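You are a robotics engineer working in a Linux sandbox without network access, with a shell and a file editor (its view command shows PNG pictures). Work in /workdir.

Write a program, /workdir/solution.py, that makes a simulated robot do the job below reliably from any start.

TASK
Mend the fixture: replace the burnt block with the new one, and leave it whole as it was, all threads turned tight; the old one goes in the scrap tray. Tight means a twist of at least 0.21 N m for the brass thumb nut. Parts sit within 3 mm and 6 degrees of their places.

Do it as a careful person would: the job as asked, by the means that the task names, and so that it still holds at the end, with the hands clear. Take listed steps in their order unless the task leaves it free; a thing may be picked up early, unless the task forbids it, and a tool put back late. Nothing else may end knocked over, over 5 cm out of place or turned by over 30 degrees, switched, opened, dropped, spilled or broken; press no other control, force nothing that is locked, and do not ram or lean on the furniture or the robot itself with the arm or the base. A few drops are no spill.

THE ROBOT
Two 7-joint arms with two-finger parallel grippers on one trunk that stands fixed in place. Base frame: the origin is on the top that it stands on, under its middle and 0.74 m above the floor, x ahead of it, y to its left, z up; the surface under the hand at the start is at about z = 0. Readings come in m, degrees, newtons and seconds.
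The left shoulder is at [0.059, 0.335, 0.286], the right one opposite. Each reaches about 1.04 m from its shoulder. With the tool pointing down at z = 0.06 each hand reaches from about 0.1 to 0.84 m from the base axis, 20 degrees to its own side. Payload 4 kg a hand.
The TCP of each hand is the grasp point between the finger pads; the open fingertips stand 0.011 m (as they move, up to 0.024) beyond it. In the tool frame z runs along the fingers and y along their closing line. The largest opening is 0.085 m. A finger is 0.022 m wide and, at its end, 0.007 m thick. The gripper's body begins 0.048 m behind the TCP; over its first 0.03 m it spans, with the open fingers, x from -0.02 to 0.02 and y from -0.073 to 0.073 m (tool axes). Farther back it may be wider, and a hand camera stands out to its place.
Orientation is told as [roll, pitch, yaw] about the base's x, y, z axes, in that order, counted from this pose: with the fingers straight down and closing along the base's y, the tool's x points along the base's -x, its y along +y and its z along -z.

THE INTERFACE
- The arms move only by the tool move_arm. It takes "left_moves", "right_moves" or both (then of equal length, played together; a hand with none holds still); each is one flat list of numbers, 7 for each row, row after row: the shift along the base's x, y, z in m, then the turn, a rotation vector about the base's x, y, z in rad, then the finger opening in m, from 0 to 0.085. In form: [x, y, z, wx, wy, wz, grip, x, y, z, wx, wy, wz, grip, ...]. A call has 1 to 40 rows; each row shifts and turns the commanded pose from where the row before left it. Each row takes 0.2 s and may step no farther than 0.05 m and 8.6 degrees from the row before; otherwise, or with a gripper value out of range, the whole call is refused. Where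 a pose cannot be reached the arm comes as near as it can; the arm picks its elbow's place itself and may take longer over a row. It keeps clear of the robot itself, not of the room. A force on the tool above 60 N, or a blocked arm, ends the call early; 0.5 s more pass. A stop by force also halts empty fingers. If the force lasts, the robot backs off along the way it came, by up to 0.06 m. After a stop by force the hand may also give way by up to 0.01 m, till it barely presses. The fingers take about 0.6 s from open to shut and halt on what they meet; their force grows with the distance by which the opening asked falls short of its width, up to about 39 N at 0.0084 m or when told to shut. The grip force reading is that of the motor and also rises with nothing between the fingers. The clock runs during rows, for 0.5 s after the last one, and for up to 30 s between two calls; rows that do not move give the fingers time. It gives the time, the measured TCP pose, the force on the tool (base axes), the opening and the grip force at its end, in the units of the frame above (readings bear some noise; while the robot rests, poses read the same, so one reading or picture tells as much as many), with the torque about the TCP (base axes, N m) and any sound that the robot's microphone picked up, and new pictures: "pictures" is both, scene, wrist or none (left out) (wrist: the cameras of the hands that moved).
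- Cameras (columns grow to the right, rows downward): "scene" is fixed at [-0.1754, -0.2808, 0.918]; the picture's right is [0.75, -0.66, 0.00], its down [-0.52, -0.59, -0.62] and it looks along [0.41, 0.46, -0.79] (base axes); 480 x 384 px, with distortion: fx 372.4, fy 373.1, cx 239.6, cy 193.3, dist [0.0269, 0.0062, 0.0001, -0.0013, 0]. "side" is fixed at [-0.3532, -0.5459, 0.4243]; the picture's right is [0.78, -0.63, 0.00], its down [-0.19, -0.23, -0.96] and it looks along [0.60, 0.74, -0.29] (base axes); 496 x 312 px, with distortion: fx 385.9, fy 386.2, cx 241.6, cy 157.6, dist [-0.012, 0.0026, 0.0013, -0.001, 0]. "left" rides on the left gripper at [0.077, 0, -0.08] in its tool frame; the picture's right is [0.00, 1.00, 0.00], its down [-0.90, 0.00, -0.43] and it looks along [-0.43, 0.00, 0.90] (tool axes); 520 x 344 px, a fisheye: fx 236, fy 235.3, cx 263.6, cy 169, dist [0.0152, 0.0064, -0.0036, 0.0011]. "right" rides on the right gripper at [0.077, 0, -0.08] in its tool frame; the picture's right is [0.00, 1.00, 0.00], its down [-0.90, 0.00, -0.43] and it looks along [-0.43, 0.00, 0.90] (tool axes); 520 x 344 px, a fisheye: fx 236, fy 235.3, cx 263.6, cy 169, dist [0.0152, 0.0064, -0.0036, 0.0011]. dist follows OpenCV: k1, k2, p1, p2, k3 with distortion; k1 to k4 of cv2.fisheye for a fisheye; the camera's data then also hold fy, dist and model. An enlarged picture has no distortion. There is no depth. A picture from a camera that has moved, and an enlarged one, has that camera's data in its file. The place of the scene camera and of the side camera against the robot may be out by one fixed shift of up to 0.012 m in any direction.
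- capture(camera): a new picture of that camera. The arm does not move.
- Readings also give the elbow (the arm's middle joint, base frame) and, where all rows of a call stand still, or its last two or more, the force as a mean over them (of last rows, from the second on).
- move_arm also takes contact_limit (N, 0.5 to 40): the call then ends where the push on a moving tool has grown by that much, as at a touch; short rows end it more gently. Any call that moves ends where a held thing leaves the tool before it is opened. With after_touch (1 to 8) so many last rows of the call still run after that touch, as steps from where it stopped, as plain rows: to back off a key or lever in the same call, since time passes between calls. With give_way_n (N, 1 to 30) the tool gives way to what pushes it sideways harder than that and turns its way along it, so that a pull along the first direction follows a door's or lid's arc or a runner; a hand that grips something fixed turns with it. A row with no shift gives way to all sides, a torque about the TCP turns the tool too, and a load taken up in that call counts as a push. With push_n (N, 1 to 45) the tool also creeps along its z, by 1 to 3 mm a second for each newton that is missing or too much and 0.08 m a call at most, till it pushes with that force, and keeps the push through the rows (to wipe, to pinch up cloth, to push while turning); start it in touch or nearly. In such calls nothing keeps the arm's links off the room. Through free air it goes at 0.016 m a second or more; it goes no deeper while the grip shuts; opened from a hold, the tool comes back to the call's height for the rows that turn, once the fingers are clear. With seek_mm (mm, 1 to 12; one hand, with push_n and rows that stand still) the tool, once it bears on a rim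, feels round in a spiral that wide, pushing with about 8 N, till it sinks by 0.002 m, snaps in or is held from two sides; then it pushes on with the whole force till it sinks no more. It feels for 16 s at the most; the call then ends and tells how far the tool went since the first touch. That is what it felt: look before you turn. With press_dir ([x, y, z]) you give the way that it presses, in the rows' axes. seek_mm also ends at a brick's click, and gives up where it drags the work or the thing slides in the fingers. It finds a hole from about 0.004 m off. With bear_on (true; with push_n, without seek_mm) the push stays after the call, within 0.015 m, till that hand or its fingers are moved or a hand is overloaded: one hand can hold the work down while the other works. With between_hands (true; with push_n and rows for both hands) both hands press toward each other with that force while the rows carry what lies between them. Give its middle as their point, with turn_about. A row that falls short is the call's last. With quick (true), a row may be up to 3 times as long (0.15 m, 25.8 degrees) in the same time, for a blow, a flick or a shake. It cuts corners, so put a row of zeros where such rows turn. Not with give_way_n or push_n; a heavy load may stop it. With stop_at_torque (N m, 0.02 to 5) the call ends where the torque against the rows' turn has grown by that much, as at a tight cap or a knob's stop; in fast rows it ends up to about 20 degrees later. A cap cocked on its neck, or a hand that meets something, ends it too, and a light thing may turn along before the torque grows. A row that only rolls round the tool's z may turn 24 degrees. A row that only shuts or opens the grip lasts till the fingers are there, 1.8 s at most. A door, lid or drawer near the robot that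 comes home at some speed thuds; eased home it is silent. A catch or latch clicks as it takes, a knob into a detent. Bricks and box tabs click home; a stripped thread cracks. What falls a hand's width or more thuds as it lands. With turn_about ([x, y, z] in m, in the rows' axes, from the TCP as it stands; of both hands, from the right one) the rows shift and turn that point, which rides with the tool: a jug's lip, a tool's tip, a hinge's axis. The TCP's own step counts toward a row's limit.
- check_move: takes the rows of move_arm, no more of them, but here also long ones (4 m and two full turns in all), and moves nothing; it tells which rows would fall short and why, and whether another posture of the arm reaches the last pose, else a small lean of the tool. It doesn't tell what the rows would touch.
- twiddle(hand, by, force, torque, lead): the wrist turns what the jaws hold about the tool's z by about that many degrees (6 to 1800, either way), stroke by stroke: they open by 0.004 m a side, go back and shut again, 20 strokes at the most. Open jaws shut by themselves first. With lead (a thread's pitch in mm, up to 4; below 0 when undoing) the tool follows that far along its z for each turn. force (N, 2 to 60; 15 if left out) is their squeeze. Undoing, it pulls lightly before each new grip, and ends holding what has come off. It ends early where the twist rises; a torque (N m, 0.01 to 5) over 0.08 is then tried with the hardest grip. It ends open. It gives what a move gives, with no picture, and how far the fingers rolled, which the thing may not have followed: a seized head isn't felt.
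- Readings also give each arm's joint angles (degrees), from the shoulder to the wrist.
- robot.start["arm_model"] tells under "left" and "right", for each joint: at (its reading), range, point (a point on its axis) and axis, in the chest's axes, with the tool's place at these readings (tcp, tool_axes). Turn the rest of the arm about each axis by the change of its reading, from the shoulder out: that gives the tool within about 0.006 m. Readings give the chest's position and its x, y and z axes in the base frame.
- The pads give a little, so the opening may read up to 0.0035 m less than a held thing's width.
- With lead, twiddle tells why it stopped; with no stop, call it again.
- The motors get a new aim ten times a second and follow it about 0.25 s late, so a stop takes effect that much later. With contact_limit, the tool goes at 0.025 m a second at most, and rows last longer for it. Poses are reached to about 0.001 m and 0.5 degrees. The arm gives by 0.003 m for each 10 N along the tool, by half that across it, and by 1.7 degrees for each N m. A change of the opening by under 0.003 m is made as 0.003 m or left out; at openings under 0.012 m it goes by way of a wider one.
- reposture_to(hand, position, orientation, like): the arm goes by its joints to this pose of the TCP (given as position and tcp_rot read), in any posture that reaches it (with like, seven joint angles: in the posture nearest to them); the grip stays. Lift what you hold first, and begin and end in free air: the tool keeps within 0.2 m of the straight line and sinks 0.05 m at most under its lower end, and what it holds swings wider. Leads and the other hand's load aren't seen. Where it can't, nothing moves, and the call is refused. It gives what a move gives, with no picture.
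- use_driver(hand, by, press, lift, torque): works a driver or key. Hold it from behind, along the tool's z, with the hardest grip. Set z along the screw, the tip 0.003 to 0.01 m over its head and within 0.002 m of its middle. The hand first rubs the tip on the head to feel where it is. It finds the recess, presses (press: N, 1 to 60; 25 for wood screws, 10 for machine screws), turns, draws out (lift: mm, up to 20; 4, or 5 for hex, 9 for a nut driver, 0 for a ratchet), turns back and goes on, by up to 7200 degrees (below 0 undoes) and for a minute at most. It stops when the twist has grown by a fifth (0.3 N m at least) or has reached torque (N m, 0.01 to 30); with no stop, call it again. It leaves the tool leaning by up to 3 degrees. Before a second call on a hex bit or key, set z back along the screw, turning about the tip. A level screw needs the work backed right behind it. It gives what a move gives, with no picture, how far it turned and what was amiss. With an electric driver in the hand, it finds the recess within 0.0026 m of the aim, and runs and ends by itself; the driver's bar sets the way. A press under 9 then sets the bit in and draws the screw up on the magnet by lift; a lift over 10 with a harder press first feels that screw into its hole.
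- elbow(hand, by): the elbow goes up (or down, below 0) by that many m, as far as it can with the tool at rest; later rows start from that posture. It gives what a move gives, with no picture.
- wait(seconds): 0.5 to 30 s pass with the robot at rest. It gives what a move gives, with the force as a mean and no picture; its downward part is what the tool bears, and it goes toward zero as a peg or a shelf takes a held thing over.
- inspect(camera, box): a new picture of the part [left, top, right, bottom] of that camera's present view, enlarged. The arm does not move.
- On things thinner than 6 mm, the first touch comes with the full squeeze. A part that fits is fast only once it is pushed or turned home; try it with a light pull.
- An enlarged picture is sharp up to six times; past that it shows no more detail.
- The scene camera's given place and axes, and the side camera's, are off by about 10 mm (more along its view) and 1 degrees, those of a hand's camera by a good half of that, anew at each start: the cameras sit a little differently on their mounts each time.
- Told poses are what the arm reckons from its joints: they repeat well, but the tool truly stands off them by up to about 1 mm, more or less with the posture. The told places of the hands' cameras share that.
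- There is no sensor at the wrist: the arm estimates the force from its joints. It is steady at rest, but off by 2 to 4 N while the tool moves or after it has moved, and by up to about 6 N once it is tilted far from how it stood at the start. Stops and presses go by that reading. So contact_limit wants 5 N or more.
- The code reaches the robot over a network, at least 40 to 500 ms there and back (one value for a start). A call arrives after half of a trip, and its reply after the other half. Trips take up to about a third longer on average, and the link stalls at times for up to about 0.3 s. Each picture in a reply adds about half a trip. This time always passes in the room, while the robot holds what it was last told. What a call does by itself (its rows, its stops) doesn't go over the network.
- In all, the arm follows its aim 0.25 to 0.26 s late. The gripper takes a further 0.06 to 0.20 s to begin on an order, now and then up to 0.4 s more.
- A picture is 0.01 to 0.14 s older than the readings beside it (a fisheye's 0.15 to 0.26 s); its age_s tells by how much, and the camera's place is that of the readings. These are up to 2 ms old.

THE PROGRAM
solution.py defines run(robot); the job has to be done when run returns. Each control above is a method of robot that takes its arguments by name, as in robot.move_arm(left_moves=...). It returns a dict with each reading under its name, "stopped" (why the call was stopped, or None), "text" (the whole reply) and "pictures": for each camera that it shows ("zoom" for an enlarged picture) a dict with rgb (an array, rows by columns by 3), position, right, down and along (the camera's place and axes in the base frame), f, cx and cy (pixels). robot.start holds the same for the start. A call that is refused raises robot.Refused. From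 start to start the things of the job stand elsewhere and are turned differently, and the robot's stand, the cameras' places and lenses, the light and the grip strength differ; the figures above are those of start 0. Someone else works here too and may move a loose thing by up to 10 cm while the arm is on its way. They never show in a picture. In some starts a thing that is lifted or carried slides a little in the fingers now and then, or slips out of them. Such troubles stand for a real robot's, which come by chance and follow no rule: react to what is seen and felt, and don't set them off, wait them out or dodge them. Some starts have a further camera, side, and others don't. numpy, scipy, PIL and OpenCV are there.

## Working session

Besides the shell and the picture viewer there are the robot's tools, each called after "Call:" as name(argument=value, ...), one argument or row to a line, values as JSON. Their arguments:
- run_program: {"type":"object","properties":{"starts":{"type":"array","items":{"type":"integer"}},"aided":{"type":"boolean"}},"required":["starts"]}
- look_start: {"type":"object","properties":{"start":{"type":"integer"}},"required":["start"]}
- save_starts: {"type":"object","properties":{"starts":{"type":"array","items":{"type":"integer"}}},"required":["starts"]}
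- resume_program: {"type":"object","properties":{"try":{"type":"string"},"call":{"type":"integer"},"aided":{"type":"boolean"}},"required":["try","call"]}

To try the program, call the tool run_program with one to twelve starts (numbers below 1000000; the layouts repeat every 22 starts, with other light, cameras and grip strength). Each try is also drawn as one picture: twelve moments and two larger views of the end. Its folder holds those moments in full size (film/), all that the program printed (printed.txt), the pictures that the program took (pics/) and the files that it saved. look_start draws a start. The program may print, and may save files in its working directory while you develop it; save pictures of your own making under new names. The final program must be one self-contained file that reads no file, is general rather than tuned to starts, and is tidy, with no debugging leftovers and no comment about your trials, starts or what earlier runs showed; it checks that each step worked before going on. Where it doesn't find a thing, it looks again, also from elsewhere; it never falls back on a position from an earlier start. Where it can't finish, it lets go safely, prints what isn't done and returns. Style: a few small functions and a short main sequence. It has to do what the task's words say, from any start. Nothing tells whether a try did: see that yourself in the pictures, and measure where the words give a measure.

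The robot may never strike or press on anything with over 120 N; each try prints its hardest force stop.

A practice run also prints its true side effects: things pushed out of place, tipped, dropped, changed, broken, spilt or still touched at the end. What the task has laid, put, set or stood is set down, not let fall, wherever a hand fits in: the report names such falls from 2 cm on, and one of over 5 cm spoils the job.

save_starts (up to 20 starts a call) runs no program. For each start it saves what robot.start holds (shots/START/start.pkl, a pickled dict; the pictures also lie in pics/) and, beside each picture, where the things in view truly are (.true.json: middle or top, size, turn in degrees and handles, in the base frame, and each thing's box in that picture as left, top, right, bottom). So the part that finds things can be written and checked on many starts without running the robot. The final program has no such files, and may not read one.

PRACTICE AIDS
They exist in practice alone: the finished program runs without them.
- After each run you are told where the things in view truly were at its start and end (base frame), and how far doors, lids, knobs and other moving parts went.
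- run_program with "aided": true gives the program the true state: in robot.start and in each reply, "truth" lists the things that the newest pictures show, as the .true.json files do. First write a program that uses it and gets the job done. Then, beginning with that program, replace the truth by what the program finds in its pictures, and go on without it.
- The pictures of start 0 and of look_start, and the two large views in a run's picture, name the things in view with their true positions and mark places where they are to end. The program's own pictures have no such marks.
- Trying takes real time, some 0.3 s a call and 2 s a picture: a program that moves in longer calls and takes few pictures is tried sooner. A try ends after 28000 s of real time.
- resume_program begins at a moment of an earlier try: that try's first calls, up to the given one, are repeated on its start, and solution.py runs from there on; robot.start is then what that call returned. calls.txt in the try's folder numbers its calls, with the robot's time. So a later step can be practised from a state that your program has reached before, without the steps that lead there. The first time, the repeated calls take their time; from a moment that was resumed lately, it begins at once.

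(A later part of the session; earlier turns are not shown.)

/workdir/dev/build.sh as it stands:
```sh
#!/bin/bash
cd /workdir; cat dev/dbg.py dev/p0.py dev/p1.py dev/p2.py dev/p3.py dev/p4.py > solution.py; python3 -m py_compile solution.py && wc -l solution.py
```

```bash
cd /workdir; cat dev/p3.py dev/p4.py
```

```text
class Bench:
    """A map of the bench top: where it is bare, and how high things stand on it."""
    CELL, CORNER, SHAPE = 0.0025, np.array([-0.25, -0.9]), (300, 760)

    def __init__(self):
        self.places = (self.CORNER + grid(*map(np.arange, self.SHAPE)) * self.CELL).reshape(*self.SHAPE, 2)
        self.bare, self.parts, self.kept, (x, y) = np.zeros(self.SHAPE, bool), [], [], self.places.transpose(2, 0, 1)
        # Nothing passes over the arms' feet, the mast or the furniture ahead.
        tall = np.any([self.distance(foot - [back, 0]) < 0.046 for foot in FEET for back in (0, 0.03)], 0) | ((x < 0.02) & (abs(y) < 0.02)) | (x > 0.425)
        self.fixed = self.heights = np.select([tall, (x < 0.065) & (abs(y) < 0.025), self.distance([0, 0]) < 0.055], [1, 0.12, 0.07])

    def distance(self, place):
        return norm(self.places - place, axis=-1)

    def cells(self, points):
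        index = ((points[..., :2] - self.CORNER) / self.CELL).round().astype(int).clip(0, np.array(self.SHAPE) - 1)
        return index[..., 0], index[..., 1]

    def from_above(self, view, image, z):
        pixels = view.project(np.c_[self.places.reshape(-1, 2), np.full(self.bare.size, z)])
        return np.nan_to_num(view.sample(image, pixels.reshape(*self.SHAPE, 2)))

    def widened(self, image, margin):
        return cv2.dilate(np.float32(image), cv2.getStructuringElement(cv2.MORPH_ELLIPSE, (2 * round(margin / self.CELL) + 1,) * 2))

    def cover(self, points, margin=0.0):
        """The cells under these points' convex hull."""
        cover = np.zeros(self.SHAPE, np.uint8)
        cv2.fillConvexPoly(cover, cv2.convexHull(np.int32(np.c_[self.cells(points)[::-1]])), 1)
        return self.widened(cover, margin) > 0

    def note_bare(self, view):
        """Adds the wide, smooth stretches of the bench's colour in this picture."""
        light = np.log(cv2.GaussianBlur(view.rgb.mean(2), (0, 0), 0.8) + 6)
        smooth = self.from_above(view, np.float32((view.classes['bench'] > 0.5) & (np.hypot(*np.gradient(light)) < 0.035)), 0) > 0.5
        rays = self.places - view.camera[:2, 3]
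        for foot in FEET - view.camera[:2, 3]:
            smooth &= norm(rays * (rays @ foot / (rays ** 2).sum(-1)).clip(0, 1)[..., None] - foot, axis=-1) > 0.05
        labels, count = ndimage.label(ndimage.binary_opening(smooth, iterations=2))
        each = np.arange(count + 1)
        bright = ndimage.mean(self.from_above(view, view.classes['silver'].clip(0, 1), 0), labels, each)
        self.bare |= ((np.bincount(labels.ravel()) * self.CELL ** 2 > 0.015) & (bright < 0.6) & (each > 0))[labels]

    def note_strangers(self, eyes):
        """Takes all else that isn't bare, or hidden by a part, for a thing that stands the higher the wider it is."""
        known = np.zeros(self.SHAPE, bool)
        for points in (part.points() for part in self.parts):
            eye = min(eyes, key=lambda eye: norm(eye - points[0]))
            known |= self.cover(np.vstack([points, eye + (points - eye) * eye[2] / (eye[2] - points[:, 2:])]), 0.03)
        depth = ndimage.distance_transform_edt(~self.bare) * self.CELL
        self.fixed = np.maximum(self.fixed, np.where(self.bare | known, 0, 0.02 + 3 * depth))

    def update(self):
        self.heights = self.fixed.copy()
        for part in self.parts:
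            if not isinstance(part.on, Arm):
                cover = self.cover(part.points())
                cover = cover & ~ndimage.binary_erosion(cover, iterations=2) if 'tray' in part.name else cover
                self.heights = np.maximum(self.heights, cover * part.points()[:, 2].max())
        self.heights = self.widened(self.heights, 0.005)

    def room(self, points):
        """How far these points, as a group, stand above what lies under them."""
        return (points[..., 2] - self.heights[self.cells(points)]).min(-1)

    def spots(self, part):
        """Frames for the part on bare bench, well away from all else, the nearest first."""
        taken = [other.points() for other in self.parts if other is not part] + [points for width, points in self.kept if width != part.width]
        taken = np.any([self.cover(points, 0.015) for points in taken], 0)
        room = ndimage.distance_transform_edt(self.bare & ~taken & (self.fixed == 0)) * self.CELL
        places = self.places[::5, ::5][room[::5, ::5] > part.width / 2 + 0.012]
        spots = shift(*places.T[..., None], part.foot, yaw=np.arange(0, 0.1 if part.round else 3.1, np.pi / 12)).reshape(-1, 4, 4)
        spots = spots[room[self.cells(placed(spots, part.sole))].min(-1) > 0.012]
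        return spots[np.argsort(apart(spots, part.frame))]

    def search(self, view, part, allowed):
        """The score and frame with which the colours of the part, and of those riding on it, stand out best."""
        mean = lambda image, kernel: cv2.filter2D(np.float32(image), -1, np.float32(kernel / kernel.sum()))
        group = [(part, np.eye(4))] + [(rider, rider.local) for rider in self.parts if rider.on is part and rider.colour in ('blue', 'yellow')]
        for other in self.parts:
            if other is not part and other.on is not part and other.colour == part.colour:
                allowed = allowed & ~self.cover(other.points(), 0.012)
        colours = [self.from_above(view, view.classes[one.colour].clip(0, 1), part.foot + at[2, 3]) * allowed for one, at in group]
        bare, best = self.from_above(view, view.classes['bench'].clip(0, 1), 0), (-np.inf, None)
        for turned in shift(z=part.foot, yaw=np.arange(0, 0.1 if part.round else np.pi, 0.1)):
            shapes = [self.cover(placed(turned @ at, one.corners) + [*self.places[64, 64], 0])[:129, :129] for one, at in group]
            bands = [self.widened(shape, 0.03) - self.widened(shape, 0.012) for shape in shapes]
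            score = np.mean([mean(colour, shape) - mean(colour, band) for colour, shape, band in zip(colours, shapes, bands)], 0)
            score *= np.sqrt(mean(bare, bands[0]).clip(0.1))
            if score.max() > best[0]:
                best = score.max(), shift(*self.places.reshape(-1, 2)[score.argmax()]) @ turned
        return best


class Job:
    """The things of the job and the steps that handle them."""

    def __init__(self, robot):
        self.robot, self.bench, self.arm, self.main, self.shunned = robot, Bench(), None, None, []
        self.arms = [Arm(robot, side) for side in ('left', 'right')]
        self.tray = Part('scrap tray', 'orange', (0.16, 0.12, 0.03))
        self.base = Part('fixture base', 'orange', (0.216, 0.116, 0), 0.052)
        self.new, self.burnt = (Part(name, colour, (0.072, 0.04, 0.024), 0.012, shift(z=0.012), 0.003, 0.008)
                                for name, colour in (('new block', 'yellow'), ('burnt block', 'black')))
        self.plate = Part('nest plate', 'blue', (0.18, 0.052, 0.008), 0.004, shift(z=0.029), 0.0025, 0.064)
        self.bar = Part('press bar', 'silver', (0.1795, 0.0355, 0), 0.026, shift(z=0.073), 0.019, 0.026)
        self.spacers = [Part('spacer', 'black', (0.02, 0.02, 0.03), 0.015, shift(x, z=0.048), 0.009, 0.056) for x in POSTS]
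        self.nuts = [Part('thumb nut', 'yellow', (0.028, 0.028, 0.0106), 0.0107, shift(x, z=0.0837), 0.008, 0.009) for x in POSTS]
        self.posts = [Part('post', 'silver', (0.008, 0.008, 0), seat=shift(x, z=0.089)) for x in POSTS]
        for part in [self.burnt, self.plate, self.bar, *self.spacers, *self.nuts, *self.posts]:
            part.on, part.local = self.base, part.seat

    # Finding things

    def survey(self):
        """Maps the bench from above, finds the things and chooses the arm for the fixture."""
        views, bench = [], self.bench
        for arm in self.arms:
            arm.draw_in()
            view = arm.look()
            ahead = grid(np.linspace(0, 0.3, 30), np.linspace(-0.25, 0.25, 50) - 0.15 * arm.sense, [0])
            arm.bench_colour = np.nanmedian(view.sample(view.rgb, view.project(ahead)[None])[0], axis=0)
            views.append(View(view.picture, arm))
            bench.note_bare(views[-1])
        for arm in self.arms:
            arm.park()
        for part, riders in ((self.tray, []), (self.base, [self.burnt, self.plate, self.bar, *self.spacers, *self.nuts, *self.posts]), (self.new, [])):
            bench.parts += [part, *riders]
            part.note(shift(x=9))
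            score, at = max((bench.search(view, part, bench.fixed < 1) for view in views), key=lambda found: found[0])
            part.note(at)
            log_part('survey', part, score) #DBG
        bench.note_strangers([view.camera[:3, 3] for view in views])
        ease = lambda arm, *parts: min(0.2, *(arm.posture(part.frame @ part.holds()[::7])[1].max() for part in parts))
        self.main = max(self.arms, key=lambda arm: 5 * ease(arm, self.burnt, *self.spacers) + (ease(arm, self.new) > 0) / 2)
        log('main', self.main.side, [ease(a, self.burnt, *self.spacers) for a in self.arms]) #DBG

    def calibrate(self):
        """Looks at the fixture from several sides to learn how the camera sits on the hand."""
        arm, base, views = self.main, self.base, []
        for x, z, wrist in ((0, 0.19, 0), (0, 0.19, 2.1), (POSTS[0], 0.16, 1), (POSTS[1], 0.16, -1), (0, 0.19, -2.1)):
            self.travel(arm, self.upright(arm, base.frame @ shift(x, z=z), wrist), OPEN)
            views.append(arm.look(base.points()))
            base.note(views[-1].fit(base, base.frame, reach=0.02)[0])
        start, values = base.frame, np.zeros(9)
        edges = [(view, np.eye(4), view.edges(base, view.fit(base, start, (0, 1, 2, 5), 0.014)[0], 0.001)) for view in views]
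        for reach in (0.003, 0.0015, 0):
            def residue(values):
                at, mount = start @ shift(*values[6:8], yaw=values[8]), frame(values[:6])
                return np.concatenate([edge[3] * view.misfit(edge, at @ seat, view.told @ mount) for view, seat, edge in edges] + [0.003 * values])

            values = optimize.least_squares(residue, values, loss='cauchy', f_scale=0.0003, x_scale=0.01, gtol=1e-14).x
            arm.mount = frame(values[:6])
            base.note(start @ shift(*values[6:8], yaw=values[8]))
            views = [View(view.picture, arm) for view in views]
            edges = [(view, inv(base.frame) @ part.frame, view.edges(part, part.frame, reach))
                     for view in views for part in [base, self.bar, *self.nuts]]
        log('mount', (values * 1000).round(1), [round(v.fit(base, base.frame, reach=0.002)[1], 2) for v in views]); log_part('calib', base) #DBG

    def locate(self, part):
        """Looks where a thing is now; False if it has been moved."""
        part, arm = self.base if part.on is self.base else part, self.arm
        before = part.frame
        view = arm.look(part.points()); keep(view, arm, part, 'locate') #DBG
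        at, seen = view.fit(part, before)
        if seen < 0.4:
            log_part('unseen', part, seen) #DBG
            view = arm.look()
            score, at = self.bench.search(view, part, (self.bench.distance(before[:2, 3]) < 0.25) & (self.bench.fixed < 1))
            at, seen = view.fit(part, at)
            log('search', score, seen) #DBG
            if seen < 0.3:
                raise Trouble(f'the {part.name} is not to be seen')
        part.note(at)
        log_part('locate', part, seen) #DBG
        return np.abs(part.points() - placed(before, part.corners)).max() < 0.012

    # Planning and moving

    def cost(self, arm, hands, points):
        """How awkward these frames of the hand are; infinite where it would touch something or fall short."""
        ease = np.minimum(arm.posture(hands)[1], arm.posture(shift(z=HOVER) @ hands)[1])
        fits = (ease > 0) & (self.bench.room(placed(hands, points)) > 0)
        failed = sum((apart(hands, other) < 0.03) & (abs(hands - other).max((-1, -2)) < 0.2) for other in self.shunned)
        return np.where(fits, np.arccos(hands[..., 2, 2].clip(-1, 1)) + 0.5 * (0.35 - ease).clip(0) + 0.3 * failed, np.inf)

    def upright(self, arm, at, wrist):
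        """A pose there with the fingers down and the last joint as near to that angle as there is room for."""
        self.bench.update()
        hands = shift(*at[:3, 3], yaw=np.arange(0, 6.28, 0.05))
        cost = self.cost(arm, hands, hand_points(0.05, 0.028)).clip(0, 99) + abs(arm.posture(hands)[0][:, 6] - wrist)
        return arm.pose_for(hands[cost.argmin()])

    def spots(self, part, arms):
        """Frames for the part on the bench that these arms, or else the first of them, serve from straight above."""
        spots, holds = self.bench.spots(part), part.holds()[::7]
        self.bench.update()
        for arm in arms:
            near = spots[arm.posture(spots[:, None] @ holds)[1].max(1) > 0.1][:6000 // len(holds)]
            near = near[self.cost(arm, near[:, None] @ holds, hand_points(part.gap, part.width)).min(1) < np.inf]
            spots = near if len(near) or arm is arms[0] else spots
        return spots[:1600 // len(holds)]

    def keep_room(self):
        """Keeps spots free for the long parts, and one where a block can go from one grip to the next."""
        for part, arms in ((self.plate, [self.main]), (self.bar, [self.main]), (self.new, [self.main, *self.arms])):
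            for spot in self.spots(part, arms)[:1]:
                self.bench.kept.append((part.width, placed(spot, part.corners)))
            log('kept', part.name, len(self.bench.kept)) #DBG

    def plan(self, part, goals, arms, tilt):
        """The arm, hold and goal that move the part with the least tilt and travel; None if there are none."""
        self.bench.update()
        points, best, goals = hand_points(part.gap, part.width), (np.inf, None), (goals[:, None] @ part.turns()).reshape(-1, 4, 4)
        for arm in [part.on] if part.on in self.arms else arms:
            holds = inv(part.local)[None] if part.on is arm else part.holds()[part.holds()[:, 2, 2] > np.cos(tilt)]
            first = np.zeros(1) if part.on is arm else self.cost(arm, part.frame @ holds, points) + 0.6 * (arm is not self.arm)
            holds, first = holds[first < np.inf], first[first < np.inf]
            wrist, ends = arm.posture(part.frame @ holds)[0][:, 6], goals[:, None] @ holds
            rough = (first + 0.01 * abs(wrist - arm.joints[6]) + 0.02 * abs(arm.posture(ends)[0][..., 6] - wrist)
                     + apart(goals, part.frame)[:, None] + np.arccos(ends[..., 2, 2].clip(-1, 1))).ravel()
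            order = np.argsort(rough)[:8000]
            total = rough[order] + self.cost(arm, ends.reshape(-1, 4, 4)[order], points)
            if len(total) and total.min() < best[0]:
                goal, hold = divmod(order[total.argmin()], len(holds))
                best = total.min(), (arm, holds[hold], goals[goal])
        log('plan', part.name, len(goals), best[0], *([best[1][0].side, pose_of(best[1][1]).round(2), pose_of(best[1][2]).round(3)] if best[1] else [])) #DBG
        return best[1]

    def door(self, arm, toward):
        """The pose by which an arm leaves or enters its parking place."""
        bearing = arm.bearing(toward)
        return arm.facing(np.sign(bearing) * np.clip(abs(bearing), 0.8, 1.2), 0.3, 0.27)

    def travel(self, arm, goal, gap=None):
        """Takes the hand to the goal, or as far above it as is clear, by the lowest and shortest of some arcs."""
        if arm is not self.arm:
            self.retire()
            arm.reposture(self.door(arm, frame(goal)))
            self.arm = arm
        arm.gap, share = gap or arm.gap, np.linspace(0, 1, 100)[:, None]
        self.bench.update()
        points = np.vstack([hand_points(arm.gap, arm.gap)] + [placed(part.local, part.sole) for part in self.bench.parts if part.on is arm])
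        bows = grid([0, 0.04, -0.05, 0.09, 0.15, 0.22], [0, 0.07, -0.07], [0, 0.06, 0.12, 0.2], [0], [0], [0])
        paths = arm.aim + share * (goal - arm.aim) + np.sin(np.pi * share) ** 0.7 * bows[:, None]
        z = paths[..., 2] + (0.015 - self.bench.room(placed(frame(paths), points))).clip(0)
        paths[..., 2] = np.minimum(np.maximum.accumulate(z, 1), np.maximum.accumulate(z[:, ::-1], 1)[:, ::-1])
        lengths, ease = norm(np.diff(paths[..., :3], axis=1), axis=2).sum(1), arm.posture(frame(paths))[1].min(1)
        best = np.argmin(lengths + 2 * z.max(1) + (0.3 - ease).clip(0) + 9 * (ease < 0))
        if ease[best] < -0.25 or z[best].max() > 0.5:
            raise Trouble('there is no clear way')
        count = int(max(lengths[best] / 0.028, abs(goal - arm.aim)[3:].sum() / 0.135)) + 1
        path = paths[best, np.linspace(0, 99, count + 1).round().astype(int)]
        path[:, 2] = ndimage.maximum_filter1d(path[:, 2], 3)
        log('travel', bows[best, :3], round(z[best].max(), 3), round(ease[best], 2), count) #DBG
        if not arm.move(path[0], *path, path[-1]):
            raise Trouble('the arm was stopped on its way')

    def retire(self):
        if self.arm:
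            self.travel(self.arm, self.door(self.arm, self.arm.frame))
            self.arm.park()
        self.arm = None

    # Handling things

    def lower(self, arm, pose, height):
        """Brings the open hand down from that height to the pose."""
        if not (arm.settle(raised(pose, height)) and arm.move(pose, contact_limit=12) and arm.settle(pose)):
            raise Trouble('the fingers met something')

    def pick(self, arm, part, hold):
        """Takes the part in that hold and lifts it clear of its place."""
        self.travel(arm, raised(arm.pose_for(part.frame @ hold), HOVER), part.gap)
        if not self.locate(part):
            raise Trouble(f'the {part.name} has been moved')
        pose, clear = arm.pose_for(part.frame @ hold), 0.012 + (part.entry if part.on else 0)
        self.lower(arm, pose, part.depth + part.size[2] / 2 + 0.012)
        arm.grip(part.width - 0.009)
        if not arm.holds(part):
            raise Trouble(f'the fingers missed the {part.name}')
        before, part.on, part.local = (part.on, part.local), arm, inv(hold)
        log_part('gripped', part) #DBG
        if not arm.move(raised(pose, clear), contact_limit=18) and arm.holds(part):
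            arm.move(pose, contact_limit=12)
            part.on, part.local = before
        if part.on is not arm or not arm.holds(part):
            raise Trouble(f'the {part.name} did not come away')

    def put(self, arm, part, goal, on):
        """Sets the held part down in the goal frame, on the base or on its own."""
        entry, seat = part.entry if on else 0, inv(self.base.frame) @ goal
        self.travel(arm, raised(arm.pose_for(goal @ inv(part.local)), entry + 0.02))
        if on:
            at, seen = arm.look(on.points()).fit(on, on.frame, reach=0.004)
            on.note(at if seen > 0.55 else on.frame)
            log_part('base', on, seen) #DBG
        view = arm.look(part.points()); keep(view, arm, part, 'held') #DBG
        at, seen = view.fit(part, part.frame, (0, 2))
        log('held', part.name, (pose_of(inv(part.frame) @ at) * 1000).round(1)[:3], round(seen, 2)); log_part('held', part) #DBG
        if seen > 0.4 and apart(at, part.frame) > 0.002:
            part.note(at, arm)
        goal = on.frame @ seat if on else goal
        down = arm.pose_for(goal @ inv(part.local))
        arm.settle(raised(down, entry + 0.004))
        arm.move(raised(down, max(entry - 0.005, 0)), contact_limit=10, step=0.002)
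        if on and arm.pose[2] > down[2] + entry - 0.003:
            arm.read(self.robot.move_arm(**{arm.side + '_moves': [0.0] * 6 + [arm.gap]}, push_n=8, seek_mm=4, press_dir=[0, 0, -1]), new_aim=True)
            down[:2] = arm.pose[:2]
        arm.move(down, down, contact_limit=12, step=0.004)
        if not arm.holds(part) or arm.pose[2] > down[2] + 0.004:
            raise Trouble(f'the {part.name} did not go down')
        log_part('down', part) #DBG
        part.note(goal if on else part.frame, on)
        self.leave(part)

    def leave(self, part):
        """Lets go of the part, rises, and looks whether it lies as it should."""
        arm = self.arm
        arm.grip(part.gap)
        arm.move(*[raised(arm.aim, HOVER)] * 2)
        view = arm.look(part.points()); keep(view, arm, part, 'after') #DBG
        at, seen = view.fit(part, part.frame, (0, 1, 2, 5))
        log('after', part.name, (pose_of(inv(part.frame) @ at) * 1000).round(1), round(seen, 2)); log_part('after', part) #DBG

    def bring(self, part, goals=None, on=None):
        """Brings the part into one of the goal frames, or else to a free spot, by way of a new grip if need be."""
        reach = lambda fixture: ([self.main], 0.3) if fixture else (self.arms, 1.0)
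        self.shunned = []
        for _ in range(8):
            log('== bring', part.name, _) #DBG
            ends = self.spots(part, [self.main]) if goals is None else on.frame @ goals if on else goals
            direct = not (on and part.on in self.arms) and self.plan(part, ends, *reach(self.base in (on, part.on)))
            plan = direct or self.plan(part, self.spots(part, [self.main, *self.arms]), *reach(part.on is self.base))
            if not plan:
                break
            arm, hold, goal = plan
            try:
                target = part.frame @ hold
                if part.on is not arm:
                    self.pick(arm, part, hold)
                target = goal @ hold
                self.put(arm, part, goal, on if direct else None)
                if direct:
                    return
            except Trouble as trouble:
                log('TROUBLE', trouble); log_part('trouble', part); print('T:', trouble) #DBG
                self.shunned.append(target)
                self.recover(arm, part)
        raise Trouble(f'the {part.name} could not be moved')

    def recover(self, arm, part):
        """Gets the hand clear after a step that went wrong."""
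        if part.on is arm and not arm.holds(part):
            part.note(shift(*part.frame[:2, 3], part.foot, yaw=pose_of(part.frame)[5]))
            print('DROP', part.name, arm.pose[2].round(3)) #DBG
        if part.on is not arm:
            arm.grip(part.gap)
        arm.move(*[raised(arm.aim, 0.07)] * 2)
        view = arm.look(); keep(view, arm, part, 'trouble'); log_part('after trouble', part) #DBG

    def sweep(self, nut):
        """The hand's poses at both ends of the longest clear stroke round a nut, the undoing way."""
        self.bench.update()
        middle = self.upright(self.main, nut.frame @ nut.holds()[0], 0)
        poses = middle + np.linspace(-2.4, 2.4, 49)[:, None] * [0, 0, 0, 0, 0, 1]
        poses[:, 5] -= self.main.sense * self.main.posture(frame(middle))[0][6]
        runs = ndimage.label(self.cost(self.main, frame(poses), hand_points(nut.gap, nut.width)) < np.inf)[0]
        return poses[runs == np.bincount(runs, runs > 0).argmax()][[0, -1]]

    def strokes(self, nut, sense, most):
        """Turns a nut off (sense 1) or on (-1) by strokes of the wrist; tells the turns after each, still gripping."""
        arm = self.main
        self.travel(arm, raised(self.sweep(nut).mean(0), HOVER), nut.gap)
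        self.locate(nut)
        first, last = self.sweep(nut)[::sense]
        stroke = (last - first)[5] / 2 / np.pi
        log('stroke', round(stroke, 2)) #DBG
        self.lower(arm, (first + last) / 2, 0.025)
        for done in np.arange(0, sense * most, stroke):
            arm.move(raised(first, done * LEAD), gap=nut.width + 0.012)
            arm.grip(nut.width - 0.006)
            arm.move(raised(last, (done + stroke) * LEAD))
            yield abs(done + stroke)
            arm.grip(nut.width + 0.012)
        arm.move(raised((first + last) / 2, (done + stroke) * LEAD))

    def undo(self, nut):
        """Unscrews a nut till it comes away, and lays it aside."""
        arm = self.main
        for turns in self.strokes(nut, 1, 10):
            if turns > 6.5 and arm.move(raised(arm.aim, 0.02), contact_limit=10):
                log('free at', turns) #DBG
                nut.on, nut.local = arm, inv(nut.holds()[0])
                return self.bring(nut)
        raise Trouble('a thumb nut does not come off')

    def tighten(self, nut):
        arm = self.main
        for _ in self.strokes(nut, -1, 4.2):
            log_part('stroked', nut) #DBG
        start = arm.aim
        for _ in range(14):
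            reply = self.robot.twiddle(hand=arm.side, by=120, lead=LEAD * 1000, torque=TIGHT)
            arm.read(reply, new_aim=True); log('TEXT', reply['text'].split('chest axes')[-1][55:].replace('\n', '|'), reply['stopped'], [k for k in reply if not k.startswith(('left', 'right'))])
            log_part('twiddled', nut) #DBG
            arm.move(np.r_[start[:2], arm.pose[2], start[3:]], gap=nut.width + 0.012)
            if reply['stopped'] or abs(reply['fingers rolled']) < 100 or 'tight' in reply['text']:
                break
        nut.local = nut.seat
        self.leave(nut)

    def tray_spots(self, part):
        inside = grid([0, -0.015, 0.015, -0.03, 0.03], [0, -0.015, 0.015], np.arange(0, 3.1, np.pi / 6))
        goals = shift(inside[:, 0], inside[:, 1], part.foot - 0.011, yaw=inside[:, 2])
        return self.tray.frame @ goals[(np.abs(placed(goals, part.corners)[..., :2]) < [0.06, 0.04]).all((1, 2))]


def run(robot):
    job = Job(robot)
    try:
        job.survey()
        job.calibrate()
        job.keep_room()
        stack = [job.plate, *job.spacers, job.bar, *job.nuts]
        for nut in job.nuts:
            job.undo(nut)
        for part in stack[3::-1]:
            job.bring(part)
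        job.bring(job.burnt, job.tray_spots(job.burnt))
        for part in [job.new, *stack]:
            job.bring(part, shift(z=0.007 * (part in job.nuts)) @ part.seat[None], job.base)
        for nut in job.nuts:
            job.tighten(nut)
        job.retire()
        print('done', job.main.reply['time']) #DBG
    except Trouble as trouble:
        print('Not done:', trouble)
```

```bash
cd /workdir; dev/build.sh
```

```text
771 solution.py
```

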